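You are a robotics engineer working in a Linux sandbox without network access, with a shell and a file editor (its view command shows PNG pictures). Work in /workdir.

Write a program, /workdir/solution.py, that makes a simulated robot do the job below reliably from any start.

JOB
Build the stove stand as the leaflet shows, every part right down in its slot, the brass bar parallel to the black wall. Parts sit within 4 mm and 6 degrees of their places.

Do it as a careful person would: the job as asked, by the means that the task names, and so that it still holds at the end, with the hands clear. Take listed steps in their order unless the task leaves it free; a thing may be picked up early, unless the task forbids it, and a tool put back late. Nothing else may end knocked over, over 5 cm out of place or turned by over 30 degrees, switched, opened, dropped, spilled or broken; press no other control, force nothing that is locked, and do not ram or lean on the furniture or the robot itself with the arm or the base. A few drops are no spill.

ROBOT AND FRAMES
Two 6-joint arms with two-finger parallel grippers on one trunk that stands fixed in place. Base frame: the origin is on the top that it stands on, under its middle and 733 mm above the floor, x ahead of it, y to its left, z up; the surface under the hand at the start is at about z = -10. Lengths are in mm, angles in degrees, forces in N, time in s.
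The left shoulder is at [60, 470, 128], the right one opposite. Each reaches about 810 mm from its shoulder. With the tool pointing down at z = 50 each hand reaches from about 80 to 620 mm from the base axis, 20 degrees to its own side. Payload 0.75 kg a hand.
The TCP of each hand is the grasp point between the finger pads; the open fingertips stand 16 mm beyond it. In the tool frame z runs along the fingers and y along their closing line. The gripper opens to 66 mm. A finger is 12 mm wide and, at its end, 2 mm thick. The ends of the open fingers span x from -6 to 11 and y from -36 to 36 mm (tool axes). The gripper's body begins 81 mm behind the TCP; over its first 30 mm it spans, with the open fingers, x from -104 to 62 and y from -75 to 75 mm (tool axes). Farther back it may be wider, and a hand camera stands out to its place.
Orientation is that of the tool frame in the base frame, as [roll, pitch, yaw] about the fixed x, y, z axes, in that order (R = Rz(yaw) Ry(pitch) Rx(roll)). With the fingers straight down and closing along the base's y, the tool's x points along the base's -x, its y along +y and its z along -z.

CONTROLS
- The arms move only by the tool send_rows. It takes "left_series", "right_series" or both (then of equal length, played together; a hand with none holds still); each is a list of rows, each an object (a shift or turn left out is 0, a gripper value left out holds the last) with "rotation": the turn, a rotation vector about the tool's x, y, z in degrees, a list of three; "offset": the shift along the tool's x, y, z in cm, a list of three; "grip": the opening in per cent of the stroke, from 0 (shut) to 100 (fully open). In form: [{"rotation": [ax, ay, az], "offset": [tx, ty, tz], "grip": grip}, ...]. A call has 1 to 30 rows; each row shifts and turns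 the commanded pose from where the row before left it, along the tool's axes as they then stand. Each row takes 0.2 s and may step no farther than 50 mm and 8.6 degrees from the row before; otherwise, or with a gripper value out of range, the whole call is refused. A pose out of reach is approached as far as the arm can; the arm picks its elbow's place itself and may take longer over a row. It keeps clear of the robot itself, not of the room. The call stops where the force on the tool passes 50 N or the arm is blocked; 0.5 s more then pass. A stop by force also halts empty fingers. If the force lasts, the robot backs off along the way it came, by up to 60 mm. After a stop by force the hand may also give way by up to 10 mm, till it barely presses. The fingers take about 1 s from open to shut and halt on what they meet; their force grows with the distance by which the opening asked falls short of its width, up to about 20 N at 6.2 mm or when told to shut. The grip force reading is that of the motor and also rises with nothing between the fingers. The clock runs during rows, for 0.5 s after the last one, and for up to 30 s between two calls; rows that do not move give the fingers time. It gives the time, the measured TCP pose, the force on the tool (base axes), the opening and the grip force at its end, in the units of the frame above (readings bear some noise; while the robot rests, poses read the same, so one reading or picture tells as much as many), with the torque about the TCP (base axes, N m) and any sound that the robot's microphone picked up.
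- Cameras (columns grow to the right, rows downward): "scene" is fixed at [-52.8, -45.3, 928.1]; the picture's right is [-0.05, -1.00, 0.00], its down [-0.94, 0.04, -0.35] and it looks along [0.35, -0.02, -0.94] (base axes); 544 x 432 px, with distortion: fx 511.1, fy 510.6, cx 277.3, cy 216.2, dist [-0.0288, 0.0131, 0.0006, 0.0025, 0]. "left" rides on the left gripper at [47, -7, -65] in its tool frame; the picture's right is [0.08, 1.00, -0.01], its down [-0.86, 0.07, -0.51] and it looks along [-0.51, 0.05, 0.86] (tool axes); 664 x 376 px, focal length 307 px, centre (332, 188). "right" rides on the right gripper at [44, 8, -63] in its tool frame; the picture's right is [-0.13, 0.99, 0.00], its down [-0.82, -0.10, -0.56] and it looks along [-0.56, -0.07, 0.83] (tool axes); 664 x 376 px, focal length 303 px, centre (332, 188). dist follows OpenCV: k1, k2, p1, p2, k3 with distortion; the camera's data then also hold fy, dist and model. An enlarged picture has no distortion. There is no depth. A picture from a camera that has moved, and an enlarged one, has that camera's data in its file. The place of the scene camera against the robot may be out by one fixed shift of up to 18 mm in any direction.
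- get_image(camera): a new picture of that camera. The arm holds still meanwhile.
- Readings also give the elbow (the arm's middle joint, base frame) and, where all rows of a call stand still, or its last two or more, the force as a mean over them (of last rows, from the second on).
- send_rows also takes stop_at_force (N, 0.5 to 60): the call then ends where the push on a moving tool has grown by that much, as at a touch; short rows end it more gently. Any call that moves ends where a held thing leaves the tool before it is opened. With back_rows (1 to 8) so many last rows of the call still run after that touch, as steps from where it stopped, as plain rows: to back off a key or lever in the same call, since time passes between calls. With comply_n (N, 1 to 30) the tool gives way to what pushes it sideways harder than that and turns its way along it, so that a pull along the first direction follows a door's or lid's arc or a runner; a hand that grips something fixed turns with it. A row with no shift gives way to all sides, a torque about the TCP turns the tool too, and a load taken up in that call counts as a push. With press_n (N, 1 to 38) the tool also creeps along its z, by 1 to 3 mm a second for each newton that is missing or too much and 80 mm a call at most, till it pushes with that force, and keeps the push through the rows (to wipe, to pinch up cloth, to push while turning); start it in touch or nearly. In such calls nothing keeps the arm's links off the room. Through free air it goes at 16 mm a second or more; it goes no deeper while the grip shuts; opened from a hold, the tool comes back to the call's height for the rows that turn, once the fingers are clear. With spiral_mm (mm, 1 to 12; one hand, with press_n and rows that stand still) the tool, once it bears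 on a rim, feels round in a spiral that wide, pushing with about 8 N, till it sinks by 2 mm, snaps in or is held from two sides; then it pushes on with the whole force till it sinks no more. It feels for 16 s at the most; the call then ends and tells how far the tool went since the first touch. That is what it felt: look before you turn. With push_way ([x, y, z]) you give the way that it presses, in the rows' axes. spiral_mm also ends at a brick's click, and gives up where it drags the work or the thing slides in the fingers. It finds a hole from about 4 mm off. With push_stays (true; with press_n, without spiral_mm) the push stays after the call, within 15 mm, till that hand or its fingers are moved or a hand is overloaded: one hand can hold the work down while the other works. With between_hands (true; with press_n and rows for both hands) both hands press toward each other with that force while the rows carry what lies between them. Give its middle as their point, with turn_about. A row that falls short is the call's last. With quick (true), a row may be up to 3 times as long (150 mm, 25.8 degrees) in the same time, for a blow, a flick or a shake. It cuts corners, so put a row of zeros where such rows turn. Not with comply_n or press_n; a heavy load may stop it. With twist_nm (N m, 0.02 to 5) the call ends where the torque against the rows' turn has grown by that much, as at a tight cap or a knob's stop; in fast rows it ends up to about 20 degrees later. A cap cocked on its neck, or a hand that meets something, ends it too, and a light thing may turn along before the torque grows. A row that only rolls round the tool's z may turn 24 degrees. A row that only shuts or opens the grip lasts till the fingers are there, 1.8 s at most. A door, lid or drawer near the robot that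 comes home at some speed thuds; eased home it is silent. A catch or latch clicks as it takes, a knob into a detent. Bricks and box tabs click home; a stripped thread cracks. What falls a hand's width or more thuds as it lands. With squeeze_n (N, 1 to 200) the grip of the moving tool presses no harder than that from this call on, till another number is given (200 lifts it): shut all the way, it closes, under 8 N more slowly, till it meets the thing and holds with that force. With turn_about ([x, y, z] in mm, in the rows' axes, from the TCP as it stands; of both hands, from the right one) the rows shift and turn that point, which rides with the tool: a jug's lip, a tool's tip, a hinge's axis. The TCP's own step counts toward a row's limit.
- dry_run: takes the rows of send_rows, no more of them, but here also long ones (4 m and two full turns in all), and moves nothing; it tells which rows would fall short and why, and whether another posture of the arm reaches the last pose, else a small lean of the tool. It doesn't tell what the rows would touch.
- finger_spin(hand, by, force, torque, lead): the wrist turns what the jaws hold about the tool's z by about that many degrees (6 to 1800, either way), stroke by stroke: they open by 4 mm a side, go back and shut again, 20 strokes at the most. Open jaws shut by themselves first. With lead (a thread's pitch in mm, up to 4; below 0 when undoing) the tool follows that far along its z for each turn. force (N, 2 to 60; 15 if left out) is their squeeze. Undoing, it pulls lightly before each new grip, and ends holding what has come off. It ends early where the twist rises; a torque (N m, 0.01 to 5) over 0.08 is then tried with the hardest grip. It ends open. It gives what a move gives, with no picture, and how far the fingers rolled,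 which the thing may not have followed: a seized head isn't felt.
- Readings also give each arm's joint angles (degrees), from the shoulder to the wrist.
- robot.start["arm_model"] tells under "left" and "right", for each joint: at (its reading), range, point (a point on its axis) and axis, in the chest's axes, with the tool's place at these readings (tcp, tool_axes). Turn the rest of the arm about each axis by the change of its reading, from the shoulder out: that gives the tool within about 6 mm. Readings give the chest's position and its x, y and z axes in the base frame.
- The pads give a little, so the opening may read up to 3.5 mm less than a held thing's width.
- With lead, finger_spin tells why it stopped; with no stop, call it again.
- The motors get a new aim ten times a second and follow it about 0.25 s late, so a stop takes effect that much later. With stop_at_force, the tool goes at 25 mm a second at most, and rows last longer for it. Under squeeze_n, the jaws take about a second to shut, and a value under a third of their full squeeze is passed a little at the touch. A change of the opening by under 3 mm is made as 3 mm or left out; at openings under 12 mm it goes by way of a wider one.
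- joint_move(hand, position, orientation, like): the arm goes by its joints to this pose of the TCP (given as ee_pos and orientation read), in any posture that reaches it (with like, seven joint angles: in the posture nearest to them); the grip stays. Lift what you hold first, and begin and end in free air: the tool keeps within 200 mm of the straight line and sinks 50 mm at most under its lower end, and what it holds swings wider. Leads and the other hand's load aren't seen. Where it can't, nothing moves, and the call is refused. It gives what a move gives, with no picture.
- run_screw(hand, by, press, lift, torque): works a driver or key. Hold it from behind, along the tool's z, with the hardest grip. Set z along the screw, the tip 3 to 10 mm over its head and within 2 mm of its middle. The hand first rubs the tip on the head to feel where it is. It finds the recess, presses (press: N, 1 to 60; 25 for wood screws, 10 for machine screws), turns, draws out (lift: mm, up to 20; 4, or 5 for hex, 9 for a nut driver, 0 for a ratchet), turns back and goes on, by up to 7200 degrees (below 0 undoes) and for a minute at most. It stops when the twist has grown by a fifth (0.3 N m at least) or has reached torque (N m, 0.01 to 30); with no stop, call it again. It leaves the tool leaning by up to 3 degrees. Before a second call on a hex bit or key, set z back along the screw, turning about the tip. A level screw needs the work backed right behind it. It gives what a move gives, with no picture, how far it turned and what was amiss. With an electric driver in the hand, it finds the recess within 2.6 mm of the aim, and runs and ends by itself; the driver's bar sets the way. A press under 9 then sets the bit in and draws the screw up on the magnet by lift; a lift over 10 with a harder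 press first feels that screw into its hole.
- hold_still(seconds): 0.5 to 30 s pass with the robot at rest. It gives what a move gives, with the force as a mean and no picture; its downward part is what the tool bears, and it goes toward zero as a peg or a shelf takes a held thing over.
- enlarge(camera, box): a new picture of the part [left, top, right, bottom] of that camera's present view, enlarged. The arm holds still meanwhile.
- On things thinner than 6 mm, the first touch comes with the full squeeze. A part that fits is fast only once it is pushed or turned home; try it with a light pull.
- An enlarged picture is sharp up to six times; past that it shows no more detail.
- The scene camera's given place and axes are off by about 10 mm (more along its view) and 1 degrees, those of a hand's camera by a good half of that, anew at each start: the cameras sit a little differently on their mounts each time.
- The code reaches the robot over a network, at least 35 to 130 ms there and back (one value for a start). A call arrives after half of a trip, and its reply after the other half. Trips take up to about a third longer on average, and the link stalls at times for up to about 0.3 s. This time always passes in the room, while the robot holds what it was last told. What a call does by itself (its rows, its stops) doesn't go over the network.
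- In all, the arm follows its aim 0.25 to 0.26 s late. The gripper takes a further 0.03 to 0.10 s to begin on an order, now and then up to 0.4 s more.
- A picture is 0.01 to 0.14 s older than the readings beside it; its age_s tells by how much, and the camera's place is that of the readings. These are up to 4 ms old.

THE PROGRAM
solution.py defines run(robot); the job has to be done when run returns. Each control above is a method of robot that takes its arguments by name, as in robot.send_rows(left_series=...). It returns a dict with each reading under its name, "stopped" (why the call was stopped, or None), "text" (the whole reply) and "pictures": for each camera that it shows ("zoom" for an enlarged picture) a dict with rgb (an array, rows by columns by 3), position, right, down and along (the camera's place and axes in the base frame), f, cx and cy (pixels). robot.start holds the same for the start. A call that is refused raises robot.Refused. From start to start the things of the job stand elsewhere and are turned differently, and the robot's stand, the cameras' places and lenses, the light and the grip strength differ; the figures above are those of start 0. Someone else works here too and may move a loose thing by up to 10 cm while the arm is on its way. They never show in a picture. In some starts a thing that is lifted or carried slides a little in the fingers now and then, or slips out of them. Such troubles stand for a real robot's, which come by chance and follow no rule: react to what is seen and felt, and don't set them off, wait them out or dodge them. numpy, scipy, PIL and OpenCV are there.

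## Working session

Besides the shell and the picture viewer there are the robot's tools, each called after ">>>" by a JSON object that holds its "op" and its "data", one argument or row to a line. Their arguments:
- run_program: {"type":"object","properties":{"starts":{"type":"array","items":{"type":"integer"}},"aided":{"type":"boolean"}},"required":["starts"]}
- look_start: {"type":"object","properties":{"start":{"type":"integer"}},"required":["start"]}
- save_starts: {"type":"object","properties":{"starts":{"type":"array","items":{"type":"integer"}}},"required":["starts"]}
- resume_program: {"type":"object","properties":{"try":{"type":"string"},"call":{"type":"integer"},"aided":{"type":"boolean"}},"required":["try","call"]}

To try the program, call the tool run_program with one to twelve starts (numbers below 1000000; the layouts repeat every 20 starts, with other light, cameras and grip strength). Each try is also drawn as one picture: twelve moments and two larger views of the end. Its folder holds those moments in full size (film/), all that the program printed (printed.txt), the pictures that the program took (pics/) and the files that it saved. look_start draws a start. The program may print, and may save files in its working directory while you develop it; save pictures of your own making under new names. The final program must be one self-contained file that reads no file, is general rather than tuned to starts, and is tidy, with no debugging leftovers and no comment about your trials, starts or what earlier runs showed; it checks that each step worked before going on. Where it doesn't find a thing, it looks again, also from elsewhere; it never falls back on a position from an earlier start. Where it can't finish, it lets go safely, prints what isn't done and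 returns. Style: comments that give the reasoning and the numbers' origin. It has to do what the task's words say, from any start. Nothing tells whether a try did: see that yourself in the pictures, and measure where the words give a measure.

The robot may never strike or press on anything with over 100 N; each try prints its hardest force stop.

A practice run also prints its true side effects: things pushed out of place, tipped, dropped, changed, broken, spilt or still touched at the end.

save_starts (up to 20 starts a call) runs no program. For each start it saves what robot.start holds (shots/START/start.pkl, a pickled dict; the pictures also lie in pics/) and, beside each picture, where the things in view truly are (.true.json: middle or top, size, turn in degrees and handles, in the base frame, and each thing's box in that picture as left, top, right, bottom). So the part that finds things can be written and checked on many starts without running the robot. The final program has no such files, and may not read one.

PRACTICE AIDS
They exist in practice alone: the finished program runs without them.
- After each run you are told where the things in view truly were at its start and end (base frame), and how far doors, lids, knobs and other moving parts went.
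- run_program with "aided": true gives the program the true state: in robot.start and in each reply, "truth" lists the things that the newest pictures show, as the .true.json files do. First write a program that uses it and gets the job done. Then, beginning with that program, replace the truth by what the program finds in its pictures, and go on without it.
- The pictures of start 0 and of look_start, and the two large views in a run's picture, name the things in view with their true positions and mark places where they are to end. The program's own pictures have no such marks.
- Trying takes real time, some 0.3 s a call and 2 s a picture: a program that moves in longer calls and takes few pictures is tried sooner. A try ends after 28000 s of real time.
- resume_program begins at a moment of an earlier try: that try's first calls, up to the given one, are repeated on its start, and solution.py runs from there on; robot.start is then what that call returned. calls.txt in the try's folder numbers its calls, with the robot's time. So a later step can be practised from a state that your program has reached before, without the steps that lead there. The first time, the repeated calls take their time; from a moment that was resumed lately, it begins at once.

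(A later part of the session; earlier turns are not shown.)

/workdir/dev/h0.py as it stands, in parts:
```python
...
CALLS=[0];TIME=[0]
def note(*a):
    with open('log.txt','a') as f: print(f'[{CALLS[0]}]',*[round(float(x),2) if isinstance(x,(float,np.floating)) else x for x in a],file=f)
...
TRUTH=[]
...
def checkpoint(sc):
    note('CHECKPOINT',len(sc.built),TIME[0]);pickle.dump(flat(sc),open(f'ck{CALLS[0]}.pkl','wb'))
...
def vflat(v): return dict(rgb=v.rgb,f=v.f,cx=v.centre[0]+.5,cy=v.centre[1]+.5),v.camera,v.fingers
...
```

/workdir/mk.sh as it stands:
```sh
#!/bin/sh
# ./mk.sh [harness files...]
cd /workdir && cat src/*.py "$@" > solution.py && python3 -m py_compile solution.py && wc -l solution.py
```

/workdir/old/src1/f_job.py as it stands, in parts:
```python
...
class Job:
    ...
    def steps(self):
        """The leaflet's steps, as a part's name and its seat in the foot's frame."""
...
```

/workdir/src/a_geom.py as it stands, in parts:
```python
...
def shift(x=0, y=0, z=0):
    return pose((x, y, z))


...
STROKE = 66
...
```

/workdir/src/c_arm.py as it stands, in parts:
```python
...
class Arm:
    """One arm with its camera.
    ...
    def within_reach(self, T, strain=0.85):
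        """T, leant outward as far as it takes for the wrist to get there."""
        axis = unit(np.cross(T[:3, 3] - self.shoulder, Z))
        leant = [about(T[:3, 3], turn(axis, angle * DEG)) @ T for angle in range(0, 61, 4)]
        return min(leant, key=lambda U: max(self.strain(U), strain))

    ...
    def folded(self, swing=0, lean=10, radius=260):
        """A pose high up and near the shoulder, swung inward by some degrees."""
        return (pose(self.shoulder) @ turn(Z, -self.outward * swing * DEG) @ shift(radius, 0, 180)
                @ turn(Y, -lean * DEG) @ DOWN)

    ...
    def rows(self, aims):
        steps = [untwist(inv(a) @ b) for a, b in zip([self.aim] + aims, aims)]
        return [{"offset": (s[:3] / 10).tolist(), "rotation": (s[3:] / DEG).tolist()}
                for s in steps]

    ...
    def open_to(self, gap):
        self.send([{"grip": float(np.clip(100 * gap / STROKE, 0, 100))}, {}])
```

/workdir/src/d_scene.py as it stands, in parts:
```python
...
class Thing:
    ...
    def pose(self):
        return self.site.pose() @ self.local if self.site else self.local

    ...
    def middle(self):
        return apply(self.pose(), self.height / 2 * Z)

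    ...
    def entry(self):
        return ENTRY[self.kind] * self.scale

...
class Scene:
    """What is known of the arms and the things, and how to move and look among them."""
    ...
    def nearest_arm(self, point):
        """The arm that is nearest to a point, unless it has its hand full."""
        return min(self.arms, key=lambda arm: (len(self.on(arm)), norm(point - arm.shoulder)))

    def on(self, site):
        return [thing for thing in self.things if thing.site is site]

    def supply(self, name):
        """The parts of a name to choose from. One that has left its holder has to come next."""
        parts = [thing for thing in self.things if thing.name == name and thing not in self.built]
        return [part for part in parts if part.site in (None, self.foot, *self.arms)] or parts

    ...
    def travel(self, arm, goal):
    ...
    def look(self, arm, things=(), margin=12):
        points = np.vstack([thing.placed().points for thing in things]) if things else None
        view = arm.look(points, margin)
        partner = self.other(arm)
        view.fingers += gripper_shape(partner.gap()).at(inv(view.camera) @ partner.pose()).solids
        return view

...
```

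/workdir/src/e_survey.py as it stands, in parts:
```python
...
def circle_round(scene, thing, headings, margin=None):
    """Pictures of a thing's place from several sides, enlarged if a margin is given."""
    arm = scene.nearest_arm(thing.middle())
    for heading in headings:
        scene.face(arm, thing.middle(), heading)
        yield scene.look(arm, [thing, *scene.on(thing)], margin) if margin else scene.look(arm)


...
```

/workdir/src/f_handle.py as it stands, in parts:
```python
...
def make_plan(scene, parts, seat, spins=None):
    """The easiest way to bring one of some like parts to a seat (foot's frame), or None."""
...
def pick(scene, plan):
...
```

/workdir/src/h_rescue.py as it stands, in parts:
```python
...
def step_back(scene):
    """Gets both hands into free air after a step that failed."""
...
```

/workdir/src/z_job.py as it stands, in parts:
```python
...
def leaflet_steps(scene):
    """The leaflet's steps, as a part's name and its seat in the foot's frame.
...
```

```bash
cd /workdir && cat src/b_vision.py src/bb_overhead.py src/e_survey.py; cat dev/x30.py
```

```text
# ---------------------------------------------------------------- fitting shapes to pictures

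BINS = 8        # classes of edge direction, 22.5 degrees each


def direction_bin(normals):
    return np.round(np.arctan2(normals[..., 1], normals[..., 0]) / np.pi * BINS).astype(int) % BINS


def colour_gradient(image):
    """Per pixel, the slope (levels per px) of the colour channel that changes most."""
    dx = cv2.Sobel(image, cv2.CV_32F, 1, 0, scale=1 / 8)
    dy = cv2.Sobel(image, cv2.CV_32F, 0, 1, scale=1 / 8)
    channel = (dx * dx + dy * dy).argmax(axis=2)[..., None]
    return [np.take_along_axis(d, channel, 2)[..., 0] for d in (dx, dy)]


def edge_distances(dx, dy, threshold):
    """For each class of direction, each pixel's distance to the nearest edge running that way."""
    gain = 100
    edges = cv2.Canny((dx * gain).astype(np.int16), (dy * gain).astype(np.int16),
                      threshold * gain, 1.7 * threshold * gain, L2gradient=True)
    rows, columns = np.nonzero(edges)
    classes = np.arctan2(dy[rows, columns], dx[rows, columns]) / np.pi * BINS
    maps = []
    for k in range(BINS):
        chosen = abs((classes - k + BINS / 2) % BINS - BINS / 2) < 1
        blank = np.ones(edges.shape, np.uint8)
        blank[rows[chosen], columns[chosen]] = 0
        maps.append(cv2.distanceTransform(blank, cv2.DIST_L2, 3))
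    return np.minimum(maps, 1000)


class View:
    """One picture, with its camera's pose in whichever frame is being worked in."""

    def __init__(self, picture, camera, fingers):
        self.rgb = np.asarray(picture["rgb"])
        self.size = np.array(self.rgb.shape[1::-1])
        self.f = picture["f"]
        # cx and cy count from the picture's corner, array indices from the first pixel's middle.
        self.centre = np.array([picture["cx"], picture["cy"]]) - 0.5
        self.camera = camera
        self.fingers = fingers      # solids in the camera's frame

    def moved(self, camera, fingers):
        """The same picture with better knowledge of where it was taken from."""
        view = copy(self)
        view.camera, view.fingers = camera, fingers
        return view

    @cached_property
    def image(self):
        return cv2.GaussianBlur(self.rgb.astype(np.float32), (0, 0), 0.8)

    @cached_property
    def gradient(self):
        return colour_gradient(self.image)

    @cached_property
    def threshold(self):
        """The weakest slope that counts as an edge. Most pixels show nothing but the grain."""
        return max(1.0, 2.6 * float(np.percentile(np.hypot(*self.gradient)[::3, ::3], 40)))

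    @cached_property
    def distances(self):
        return edge_distances(*self.gradient, self.threshold)

    def project(self, points):
        local = apply(inv(self.camera), points)
        return self.centre + self.f * local[..., :2] / np.maximum(local[..., 2:], 5)

    def shows(self, points, solids=()):
        pixels = self.project(points)
        shown = np.all((pixels > 3) & (pixels < self.size - 4), axis=1)
        shown[shown] = ~hidden(apply(inv(self.camera), points[shown]), np.zeros(3), self.fingers)
        shown[shown] = ~hidden(points[shown], self.camera[:3, 3], solids)
        return shown

    def sample(self, pixels):
        pixels = np.asarray(pixels, np.float32)
        return cv2.remap(self.image, pixels[..., 0], pixels[..., 1], cv2.INTER_LINEAR,
                         borderMode=cv2.BORDER_REPLICATE)

    def linearise(self, T, points, directions):
        """The edge points' pixels, their normals, and how the pixels follow a twist of T."""
        pixels = self.project(apply(T, points))
        along = unit(self.project(apply(T, points + 0.01 * directions)) - pixels)
        flow = np.stack([(self.project(apply(T @ twist(1e-4 * e), points)) - pixels) / 1e-4
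                         for e in np.eye(6)], axis=2)
        return pixels, along[:, ::-1] * (1, -1), flow

    def edge_offsets(self, pixels, normals, reach):
        """How far along each normal the picture has an edge, to a fraction of a pixel, or inf."""
        steps = np.arange(-reach - 1.5, reach + 1.6, 0.5)
        line = pixels[:, None] + steps[:, None] * normals[:, None]
        along = (normals[:, ::-1] * (1, -1))[:, None]
        profile = np.mean([self.sample(line + k * along) for k in (-1.5, 0, 1.5)], axis=0)
        slope = abs(profile[:, 4:] - profile[:, :-4]).max(axis=2) / 2
        before, here, after = slope[:, :-2], slope[:, 1:-1], slope[:, 2:]
        steps = steps[3:-3]
        peaks = (here >= before) & (here > after) & (here > 0.8 * self.threshold)
        merit = peaks * here * np.exp(-(steps / reach) ** 2)
        best = np.arange(len(pixels)), merit.argmax(axis=1)
        bend = np.minimum(before[best] - 2 * here[best] + after[best], -1e-6)
        offsets = steps[best[1]] + 0.25 * (before[best] - after[best]) / bend
        return np.where(peaks[best], offsets, np.inf)


class Fit:
    """The pose near a guess at which a shape's edges lie best on the edges in some views.

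    sigma is the guess's spread and cover holds the solids that may be in the way. Afterwards,
    support is the share of the visible edge points that the pictures bear out, and count is the
    number of those points. Fits are compared by their merit, which also weighs the guess.
    """

    def __init__(self, shape, guess, sigma, views, cover=(), trials=1500):
        self.shape, self.guess, self.sigma = shape, guess, sigma
        self.views, self.cover = views, list(cover)
        results = [self.refine(T) for T in (guess, self.search(trials))]
        self.merit, self.support, self.count, self.pose = max(results, key=lambda r: r[0])

    def visible(self, T, most):
        """For each view, up to so many of the edge points that it shows, with their directions."""
        placed = self.shape.at(T)
        for view in self.views:
            shown = np.flatnonzero(view.shows(placed.points, placed.solids + self.cover))
            if len(shown) >= 8:
                shown = shown[np.linspace(0, len(shown) - 1, min(most, len(shown))).astype(int)]
                yield view, self.shape.points[shown], self.shape.directions[shown]

    def search(self, trials):
        """Breeds random poses from coarse to fine; a local fit would stick on a parallel edge."""
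        seen = list(self.visible(self.guess, 150 // len(self.views) + 20))
        if not seen:
            return self.guess
        linear = [view.linearise(self.guess, points, ways) for view, points, ways in seen]
        flow = np.vstack([f for *_, f in linear]) * self.sigma
        moments, axes = np.linalg.eigh(np.einsum("nki,nkj->ij", flow, flow) / len(flow))
        pixels_per_sigma = np.sqrt(np.maximum(moments, 1e-9))
        tolerance = max(1.5, 0.6 * pixels_per_sigma[-1])
        random = np.random.default_rng(0)
        tries = random.normal(size=(trials, 6)) * 1.2
        tries[0] = 0
        while True:
            twists = tries * self.sigma
            turns = Rotation.from_rotvec(twists[:, 3:]).as_matrix().transpose(0, 2, 1)
            hits = []
            for (view, points, _), (_, normals, _) in zip(seen, linear):
                pixels = view.project(apply(self.guess, points @ turns + twists[:, None, :3]))
                pixels = np.clip(pixels + 0.5, 0, view.size - 1).astype(int)
                gaps = view.distances[direction_bin(normals), pixels[..., 1], pixels[..., 0]]
                hits.append(np.maximum(0, 1 - gaps / (1.5 * tolerance)))
            merit = np.hstack(hits).mean(axis=1) - 0.002 * (tries ** 2).sum(axis=1)
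            parents = tries[np.argsort(-merit)[:trials // 60]]
            if tolerance <= 1.0:
                break
            tolerance = max(1.0, 0.65 * tolerance)
            steps = random.normal(size=(len(parents), 24, 6))
            steps *= np.minimum(0.6, 0.7 * tolerance / pixels_per_sigma)
            tries = np.vstack([parents, (parents[:, None] + steps @ axes.T).reshape(-1, 6)])
        return self.guess @ twist(parents[0] * self.sigma)

    def refine(self, T):
        """Robust Gauss-Newton steps on the distances to the edges, held by the guess."""
        seen = list(self.visible(T, 500))
        if not seen:
            return 0.0, 0.0, 0, T
        for reach in (4, 3, 3, 2, 2, 2):
            slopes, offsets = [], []
            for view, points, directions in seen:
                pixels, normals, flow = view.linearise(T, points, directions)
                slopes.append(np.einsum("nk,nki->ni", normals, flow))
                offsets.append(view.edge_offsets(pixels, normals, reach))
            slopes, offsets = np.vstack(slopes), np.concatenate(offsets)
            found = np.isfinite(offsets)
            slopes, offsets, step = slopes[found], offsets[found], np.zeros(6)
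            stray = untwist(inv(self.guess) @ T) / self.sigma
            for _ in range(3):
                weighted = slopes.T / (1 + ((offsets - slopes @ step) / (reach / 4)) ** 2)
                information = weighted @ slopes + np.diag(self.sigma ** -2.0)
                step = np.linalg.solve(information, weighted @ offsets - stray / self.sigma)
            T = T @ twist(step)
        count = int((abs(offsets - slopes @ step) < 1.2).sum())
        return count / len(found) - 0.004 * stray @ stray, count / len(found), count, T


# ---------------------------------------------------------------- searching the table

CELL = 3        # mm; about one pixel of a picture from across the table
# Ranges of hue (degrees) and saturation, wide enough for the cameras' colour casts.
COLOURS = {"wood": (12, 50, .33, .8), "brass": (24, 62, .6, 1), "purple": (255, 335, .25, 1),
           "red": (-25, 17, .35, 1), "grey": (0, 361, -1, .28)}


def coloured(rgb, colour):
    hue, saturation, _ = cv2.split(cv2.cvtColor(rgb, cv2.COLOR_RGB2HSV))
    first, last, palest, deepest = COLOURS[colour]
    return ((hue - first) % 360 < last - first) & (saturation > palest) & (saturation <= deepest)


def smoothed(values, width):
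    return cv2.blur(values, (round(width / CELL),) * 2)


class Overhead:
    """What some views show of a stretch of the table, laid out as if seen from straight above.

    An edge that truly lies at a given height falls on the same cells from every side. The
    leaflet's drawings of the parts don't.
    """

    def __init__(self, views, middle, half, cover=()):
        self.views, self.cover, self.levels = views, list(cover), {}
        spans = [np.arange(m - h, m + h, CELL) for m, h in zip(middle, half)]
        self.cells = np.stack(np.meshgrid(*spans, [0.0], indexing="ij"), axis=-1)[:, :, 0]

    def level(self, z):
        """Each view laid out at a height, and each one's say over each cell."""
        size = self.cells.shape[1::-1]
        coarse = self.cells[2::4, 2::4] + z * Z
        images = [view.sample(view.project(self.cells + z * Z)) for view in self.views]
        shown = [view.shows(coarse.reshape(-1, 3), self.cover).reshape(coarse.shape[:2])
                 for view in self.views]
        shown = np.array([cv2.resize(np.float32(s), size) > 0.9 for s in shown], np.float32)
        return zip(images, shown / (shown.sum(axis=0) + 0.3))

    def edges(self, z):
        """For each direction, how much better than its surroundings each cell shows an edge."""
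        if z not in self.levels:
            total = np.zeros((BINS, *self.cells.shape[:2]), np.float32)
            for image, say in self.level(z):
                if say.any():
                    hits = np.maximum(0, 1 - edge_distances(*colour_gradient(image), 2) / 2.5)
                    total += say * (hits - np.array([smoothed(h, 45) for h in hits]) / 2)
            self.levels[z] = total
        return self.levels[z]

    def tint(self, colour, z):
        """The share of the views in which each cell has a colour."""
        return sum(say * coloured(image, colour) for image, say in self.level(z))

    def read(self, values, points):
        index = np.round((points - self.cells[0, 0])[:, :2] / CELL).astype(int)
        return values[tuple(np.clip(index, 0, np.array(values.shape) - 1).T)]

    def scores(self, shape):
        """How well a shape's level edges that show from above are borne out, at each cell."""
        chosen = np.flatnonzero((abs(shape.directions[:, 2]) < 0.2)
                                & ~hidden(shape.points * (0.98, 0.98, 1), 1e5 * Z, shape.solids))
        chosen = chosen[::len(chosen) // 100 + 1]
        total = np.zeros(self.cells.shape[:2], np.float32)
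        for (x, y, z), way in zip(shape.points[chosen], shape.directions[chosen]):
            hits = self.edges(4 * round(z / 4))[direction_bin(way[:2] * (-1, 1))]
            total += cv2.warpAffine(hits, np.array([[1, 0, -y / CELL], [0, 1, -x / CELL]]),
                                    hits.shape[::-1], flags=cv2.INTER_NEAREST)
        return total / len(chosen)

    def find(self, shape, rests, bonus=0, count=3):
        """The best places for a shape in any of some poses over the origin, with their scores."""
        best, which = np.full(self.cells.shape[:2], -1.0), np.zeros(self.cells.shape[:2], int)
        for k, rest in enumerate(rests):
            scores = self.scores(shape.at(rest)) + bonus
            best, which = np.maximum(best, scores), np.where(scores > best, k, which)
        peaks = np.argwhere(best == cv2.dilate(best, np.ones((21, 21))))
        peaks = sorted(map(tuple, peaks), key=lambda cell: -best[cell])[:count]
        return [(best[cell], pose(self.cells[cell]) @ rests[which[cell]]) for cell in peaks]


# ---------------------------------------------------------------- calibration

# Two rounds of poses from which to look over the table: swing, lean and radius of Arm.folded().
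ROUNDS = (((0, 10, 260), (35, 10, 260), (70, 0, 220), (105, 0, 180)),
          ((-15, 0, 180), (20, 0, 180), (50, 10, 300), (85, 0, 260), (120, 0, 180)))
# From where to see the foot, so that every joint varies: the arguments of Arm.viewpoint().
SIGHTS = ((350, 10, 0, 0), (360, 35, 0, 0), (285, 20, 40, 0), (245, 5, 0, 80), (245, 5, 0, -80),
          (285, 20, -40, 0))
TABLE = (310, 0), (410, 660)        # the middle and half size of all that the arms reach
# A shape that is truly there has 0.7 to 1 of its edges borne out, a wrong one 0.2 to 0.5.
FOUND = 0.6


def tour(scene, arm, lookouts):
    scene.park(scene.other(arm))
    for lookout in lookouts:
        scene.travel(arm, arm.folded(*lookout))
        yield scene.look(arm)


def calibrate_mount(scene, arm):
    """Finds where the camera truly sits on the hand, from the open fingers in its pictures."""
    outline, views = finger_shape(STROKE), []
    for view in tour(scene, arm, ROUNDS[0]):
        views.append(view.moved(arm.mount, fingers=[]))
        if len(views) > 1:
            fit = Fit(Shape(outline.points, outline.directions), np.eye(4),
                      spread(5, 5, 5, .4, .4, .4), views[-2:], trials=4000)
            note("mount", arm.side, untwist(fit.pose)[:3], fit.support)
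            if fit.support > FOUND:
                arm.mount = inv(fit.pose) @ arm.mount
                return
    raise Trouble(f"the {arm.side} camera doesn't show its fingers")


def sight_foot(scene, view, middle, half):
    """The foot's pose and size in one picture, or None. Size and distance are not yet told apart."""
    overhead, options = Overhead([view], middle, half), []
    for size in 1.07 ** np.arange(-3, 4):
        rests = [shift(z=scene.table + FOOT_TOP * (1 - size)) @ R for R in turns(72)[:18]]
        (score, guess), = overhead.find(SHAPES["foot"].scaled(size), rests, count=1)
        options.append((score, size, guess))
    _, size, guess = max(options)
    fit = Fit(SHAPES["foot"].scaled(size), guess, spread(6, 6, 15, 3, 3, 3), [view], trials=3000)
    show("sight", fit)
    # With this much freedom, a false fit gets up to two thirds of its edges borne out.
    return (fit.pose, size) if fit.support > 0.8 and fit.count > 150 else None


def gather_sightings(scene, arm):
    """Looks at the foot from several sides. Gives the joint readings with its pose and size."""
    for view in tour(scene, arm, ROUNDS[0][1:] + ROUNDS[1]):
        first, sightings = sight_foot(scene, view, *TABLE), []
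        if not first:
            continue
        target = np.r_[first[0][:2, 3], scene.table + FOOT_TOP]
        for sight in SIGHTS:
            scene.travel(arm, arm.within_reach(arm.viewpoint(target, *sight)))
            found = sight_foot(scene, scene.look(arm), target[:2], (200, 200))
            if found:
                sightings.append((arm, arm.joints(), *found))
                target[:2] = found[0][:2, 3]
        if len(sightings) >= 4:
            return sightings
    raise Trouble(f"the {arm.side} camera doesn't find the foot")


def calibrate(scene):
    """Fits the joints' errors and the kit's size so that all sightings show one level foot."""
    sightings = []
    for arm in scene.arms:
        calibrate_mount(scene, arm)
        sightings += gather_sightings(scene, arm)
    first = sightings[0][2]
    # What a camera truly measures is the pose of a foot of unit size in its own frame.
    measured = []
    for arm, q, foot, size in sightings:
        foot = min((foot @ R for R in turns(4)), key=lambda T: angle_between(T, first))
        seen = inv(arm.forward(q) @ arm.mount) @ foot
        measured.append((arm, q, seen[:3, 3] / size, seen[:3, :3]))

    def unpack(p):
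        own = {arm: (c[:10], about(FINGERTIP, twist(np.r_[0, 0, 0, c[10:]])) @ arm.mount)
               for arm, c in zip(scene.arms, p[5:].reshape(2, 13) * DEG)}
        return pose(p[:3]) @ turn(Z, p[3] * DEG), 1 + p[4] / 100, own

    def misfit(p):
        level, scale, own = unpack(p)
        # Joints are off by a few degrees, and the camera is turned by about half a degree.
        result = [p[5:] / np.tile([2] * 10 + [0.6] * 3, 2)]
        for arm, q, position, axes in measured:
            calibration, mount = own[arm]
            camera = arm.forward(q + arm.joint_error(q, calibration)) @ mount
            error = untwist(inv(level) @ camera @ pose(position * scale, axes))
            result.append(error / spread(1, 1, 1, .25, .25, .25))
        return np.concatenate(result)

    start = np.r_[first[:3, 3], yaw_of(first) / DEG, np.zeros(27)]
    solution = least_squares(misfit, start, loss="soft_l1", f_scale=2, max_nfev=60, ftol=1e-4)
    note("joints", len(sightings), solution.x[:5], solution.fun[26:].reshape(-1, 6).std(0))
    if np.mean(abs(solution.fun[26:].reshape(-1, 6)).max(axis=1) > 8) > 0.25:
        raise Trouble("the sightings of the foot don't agree")
    level, scene.scale, own = unpack(solution.x)
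    for arm in scene.arms:
        arm.calibration, arm.mount = own[arm]
    scene.foot, scene.table = Thing("foot", scene.scale, level), level[2, 3]
    scene.things.append(scene.foot)


# ---------------------------------------------------------------- finding the things

# A thing's colour; the height and width of the patch that has it and its least share there; and
# the support that a fit needs. Plain edges are seen best, but are also most easily mistaken.
Looks = namedtuple("Looks", "colour height width share support")
LOOKS = {"foot": Looks("grey", 24, 120, .5, .65), "plate holder": Looks("wood", 20, 120, .45, .78),
         "post holder": Looks("wood", 20, 50, .6, .63), "dish": Looks("brass", 10, 40, .6, .58),
         "burner": Looks("purple", 15, 50, .08, .7), "post": Looks("grey", 18, 15, .3, .77)}


def overview(scene, lookouts):
    return [view for arm in scene.arms if not scene.on(arm) for view in tour(scene, arm, lookouts)]


def circle_round(scene, thing, headings, margin=None):
    """Pictures of a thing's place from several sides, enlarged if a margin is given."""
    arm = scene.nearest_arm(thing.middle())
    for heading in headings:
        scene.face(arm, thing.middle(), heading)
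        yield scene.look(arm, [thing, *scene.on(thing)], margin) if margin else scene.look(arm)


def ever_wider(scene, thing, views):
    """Batches of views to search in: those at hand or of its last place, then the whole table."""
    if views:
        yield views, TABLE
    else:
        yield list(circle_round(scene, thing, (-40, 40))), (thing.middle()[:2], (260, 260))
    for lookouts in ROUNDS[::-1]:
        yield overview(scene, lookouts), TABLE


def rests(scene, thing):
    """The ways in which a thing may rest over the table's origin, in groups, likeliest first."""
    groups, levels = [turns(120)[:1 if thing.round else 120 // len(thing.turns)]], [[0]]
    if thing.grip is not None:
        # What slips from the fingers may fall over, and land on the foot or a holder, or half so.
        lying = shift(z=thing.width() / 2) @ turn(Y, 90 * DEG) @ shift(z=-thing.height / 2)
        fallen = [R @ lying for R in turns(60)]
        groups = {"post": [fallen[:30], turns(24)[:6]], "burner": [*groups, fallen[::2]],
                  "dish": groups}[thing.kind]
        levels.append([FOOT_TOP * thing.scale * share for share in (0.5, 1)])
    return [[shift(z=scene.table + z) @ T for T in group for z in heights]
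            for heights, group in product(levels, groups)]


def confirm(scene, thing):
    """Whether close looks find a thing about where it is thought to be, and in free space."""
    # A holder's long edges and its row of slots also fit some way along from its true place.
    slips = range(-60, 61, 15) if thing.kind == "holder" else [0]
    needed = LOOKS[thing.name].support
    for view in circle_round(scene, thing, (0, 40, -40), 60):
        fit = max((scene.fit(thing, scene.doubt(thing, 8, 3), [view], thing.pose() @ shift(x))
                   for x in slips), key=lambda fit: fit.count * fit.support)
        thing.put(fit.pose)
        if fit.support < needed - 0.2 or distance(thing.placed(), scene.obstacles(bare=True)) < -6:
            break
        if fit.support > needed and fit.count > 50:
            return True
    return False


def search(scene, thing, views=()):
    """Finds a lost thing on the table."""
    looks, last = LOOKS[thing.name], thing.pose()
    cover = [planes for shape in scene.obstacles() for planes in shape.grown(7).solids]
    for batch, area in ever_wider(scene, thing, views):
        overhead = Overhead(batch, *area, cover)
        tint = overhead.tint(looks.colour, scene.table + looks.height)
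        bonus = 0.4 * np.minimum(smoothed(tint, looks.width) / looks.share, 1)
        bonus -= 0.3 * (looks.colour == "wood") * smoothed(tint, 330)     # that is the floor
        if not views:       # it is likelier to be near its last place
            bonus -= norm((overhead.cells - last[:3, 3])[..., :2], axis=2) / 4000
        for group in rests(scene, thing):
            for score, guess in overhead.find(thing.shape, group, bonus):
                note("candidate", thing.name, score, apply(guess, thing.height / 2 * Z), guess[:3, 2], yaw_of(guess) / DEG)
                thing.put(guess)
                if not thing.lies():        # the slots on it have to keep their order
                    thing.put(min((guess @ R for R in thing.turns),
                                  key=lambda T: angle_between(T, last)))
                if score > 0.5 and confirm(scene, thing):
                    scene.lost.remove(thing)
                    return
    thing.put(last)
    raise Trouble(f"the {thing.name} isn't to be found")


def find_leaflet(scene, views):
    """Finds the leaflet's lower edge, a long straight line on the table, to keep clear of it."""
    cover = [planes for shape in scene.obstacles() for planes in shape.grown(8).solids]
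    overhead = Overhead(views, (530, 0), (270, 600), cover)
    line = Shape.drawn([np.outer((-170, 170), X)], [], 4)
    rests = [shift(z=scene.table + 2) @ turn(Z, angle * DEG) for angle in range(-130, -50, 2)]
    (score, middle), = overhead.find(line, rests, count=1)
    # It goes on to either side for as long as the edge shows, on the whole.
    scores = overhead.scores(line.scaled(0.02).at(pose(-middle[:3, 3] * (1, 1, 0)) @ middle))
    ends = []
    for side in (-1, 1):
        steps = side * np.arange(150, 350, CELL)
        evidence = overhead.read(scores, apply(middle, np.outer(steps, X)))
        ends.append(steps[np.argmax(np.cumsum(evidence - 0.15))] + side * 10)
    note("leaflet", score, middle[:2, 3], yaw_of(middle) / DEG, ends)
    if score > 0.25:
        # It is up to 300 high and leans back by at least 0.6 of that.
        half, centre = np.ptp(ends) / 2, np.mean(ends)
        face = [rectangle(half, 1, z, centre, 0.6 * z) for z in range(30, 301, 30)]
        scene.fixtures.append(bulk(rectangle(half, 110, 0, centre, 110), *face).at(middle))


def look_round(scene, thing):
    """Pictures of a thing from three sides, each placed by the thing itself."""
    views = []
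    for view in circle_round(scene, thing, (0, 45, -45), 50):
        fit = scene.fit(thing, scene.doubt(thing, 5, 1.5), [view])
        if fit.support > FOUND:
            view.camera = thing.pose() @ inv(fit.pose) @ view.camera
            views.append(view)
    if len(views) < 2:
        raise scene.lose(thing)
    return views


def sort_plates(holder, views):
    """The plate holder's slots: those of the red walls, the black wall, the brass bar, the rest."""
    def colours(x, z):
        """On the face of a plate in a slot, at a height. Edge-on, the face is easily missed."""
        points = np.array([(x, y, z) for y in range(-40, 41, 4)]) * holder.scale
        points = apply(holder.pose(), points)
        slants = [abs(unit(view.camera[:3, 3] - points[10]) @ holder.pose()[:3, 0])
                  for view in views]
        return np.hstack([view.sample(view.project(points)[None])[:, view.shows(points)]
                          for view, slant in zip(views, slants) if slant > 0.3 * max(slants)]
                         + [np.full((1, 1, 3), 128, np.float32)])

    # Walls reach up to 76, bars to 34. Above a bar one sees the holder's wood.
    slots = sorted(PLATE_SLOTS, key=lambda x: -coloured(colours(x, 60), "red").mean())
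    note("slots", [(colours(x, 60).shape[1], round(float(coloured(colours(x, 60), "red").mean()), 2), int(np.median(colours(x, 60)[..., 0])), round(float(coloured(colours(x, 29), "brass").mean()), 2)) for x in PLATE_SLOTS])
    slots[3:] = sorted(slots[3:], key=lambda x: np.median(colours(x, 60)[..., 0]))
    slots[4:] = sorted(slots[4:], key=lambda x: -coloured(colours(x, 29), "brass").mean())
    note("slots", slots)
    return slots


def stock(scene, holder):
    """Sees which part stands in which slot of a holder, and how."""
    views, s = look_round(scene, holder), scene.scale
    if holder.name == "post holder":
        names, slots = ["post"] * 4, POST_SLOTS
    else:
        names = ["red wall"] * 3 + ["black wall", "brass bar", "steel bar"]
        slots = sort_plates(holder, views)
    for name, x in zip(names, slots):
        local = shift(x * s, 0, SLOT_FLOOR[name.split()[-1]] * s) @ turn(Z, 90 * DEG)
        scene.things.append(Thing(name, s, local, holder))
    for part in scene.on(holder):
        fit = scene.fit(part, PLAY[part.kind], views)
        if fit.support > FOUND:
            part.put(fit.pose, holder)


# deliberate test drops
_place=place
RND=np.random.default_rng(int(time.time()*1e6)%2**31)
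TODO=['post','post']+[['dish'],['burner'],[]][RND.integers(3)];STOP=4
def place(scene,plan):
    arm,part=plan.arm,plan.part
    if part.kind in TODO and not getattr(part,'dropped',0):
        TODO.remove(part.kind);part.dropped=1
        over=shift(z=part.entry()+32)@scene.foot.pose()@plan.seat@inv(part.local)
        a,b=arm.inverse(arm.pose()),arm.inverse(over);sh=RND.uniform(.3,.9)
        T=arm.forward(a+(b-a)*sh);T=arm.within_reach(shift(z=200-T[2,3])@T@twist(np.r_[0,0,0,RND.normal(size=2)*.15,0]))
        scene.travel(arm,T);note('TESTDROP',part.name,sh,part.pose()[:3,3])
        arm.open_to(part.width()+12)
        raise Trouble('test drop')
    _place(scene,plan)
_ck=checkpoint
def checkpoint(sc):
    _ck(sc)
    if len(sc.built)>=STOP: print('test ok');raise Quit
```

```bash
cd /workdir && cat dev/off.py && cat > dev/x31.py <<'EOF'


# deliberate test drops of plates: where do they land?
RND=np.random.default_rng(int(time.time()*1e6)%2**31)
ARMED=[None]
_send=Arm.send
def send(self,rows):
    if ARMED[0] and ARMED[0][0] is self and 'offset' in rows[0]:
        n=ARMED[0][1]
        if n<len(rows):
            n=max(n,0);rows=[dict(r) for r in rows[:n+3]];rows[n]['grip']=9.;ARMED[0]=None
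            r=dict(_send(self,rows));r['stopped']='test drop';note('TESTDROP',self.pose()[:3,3]);return r
        ARMED[0][1]-=len(rows)
    return _send(self,rows)
Arm.send=send
_rise=Scene.rise
WANT=[0]
def rise(sc,arm):
    if WANT[0] and sc.on(arm): ARMED[0]=[arm,int(RND.integers(3,17))];WANT[0]=0
    _rise(sc,arm)
Scene.rise=rise
def build(sc):
    sc.steps=leaflet_steps(sc);checkpoint(sc)
    k=RND.integers(6);done=0
    for i,(name,seat) in enumerate(sc.steps[6:]):
        arm=sc.arms[1];holder=sc.things[1]
        spot=inv(sc.foot.pose())@shift(250,-100,sc.table+100)@pose(axes=(sc.foot.pose()@seat)[:3,:3])
        plan=make_plan(sc,sc.supply(name),seat) or make_plan(sc,sc.supply(name),spot)
        WANT[0]=i>=k;arm,part=plan.arm,plan.part
        try:
            pick(sc,plan)
            if i>=k:
                sc.travel(arm,arm.within_reach(shift(z=part.entry()+32)@sc.foot.pose()@plan.seat@inv(part.local),1))
            else: sc.travel(arm,arm.folded(-75,10,300))
            arm.open_to(STROKE);sc.things.remove(part)
        except Trouble as t:
            note('TROUBLE',t,name);step_back(sc)
            if 'test' not in str(t): raise Quit
            checkpoint(sc)
            vs=list(circle_round(sc,part,(0,-40,40)))
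            pickle.dump(([vflat(v) for v in vs],list(TRUTH)),open(f'drop{CALLS[0]}.pkl','wb'))
            cv2.imwrite(f'drop{CALLS[0]}.png',sc.look(sc.nearest_arm(part.middle()),[holder],45).rgb[...,::-1])
            sc.things.remove(part);sc.lost.clear();done+=1
            if done==2: break
    raise Quit
EOF
./mk.sh dev/h0.py dev/x31.py
```

```text
import sys,glob,pickle,os,time,types
sys.path.insert(0,'/workdir');os.chdir('/tmp')
import solution as S
from solution import *
S.note=lambda *a:None;S.show=lambda *a:None
def load(path):
    w=types.SimpleNamespace(start=dict(pickle.load(open(os.path.dirname(path)+'/start.pkl','rb'))),Refused=Exception)
    return unflat(w,pickle.load(open(path,'rb')))
def cks(d): return sorted(glob.glob(d+'/ck*.pkl'),key=lambda p:int(p.split('ck')[-1][:-4]))
import json
def views_of(sc,d,calls):
    """views for enlarge calls (numbers as in calls.txt)"""
    en=[int(l.split()[0]) for l in open(d+'/calls.txt') if 'enlarge' in l]
    fs=sorted(glob.glob(d+'/pics/*_zoom.png'),key=lambda p:int(os.path.basename(p).split('_')[0]))
    raw=Scene(types.SimpleNamespace(start=pickle.load(open(d+'/start.pkl','rb'))));out=[]
    for c,f in zip(en,fs):
        if c in calls:
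            j=json.load(open(f[:-3]+'json'));j=j.get('camera',j) if isinstance(j.get('camera'),dict) else j
            cam=pose(j['position'],Rotation.from_matrix(np.c_[j['right'],j['down'],j['along']]).as_matrix())
            k=int(np.argmin([abs(j['f']-a.lens.f) for a in raw.arms]));arm=sc.arms[k]
            T=arm.corrected(arm.inverse(cam@inv(raw.arms[k].mount)))
            j['rgb']=cv2.imread(f)[...,::-1]
            out.append(View(j,T@arm.mount,finger_shape(STROKE,.6).at(inv(arm.mount)).solids))
    return out
2065 solution.py
```

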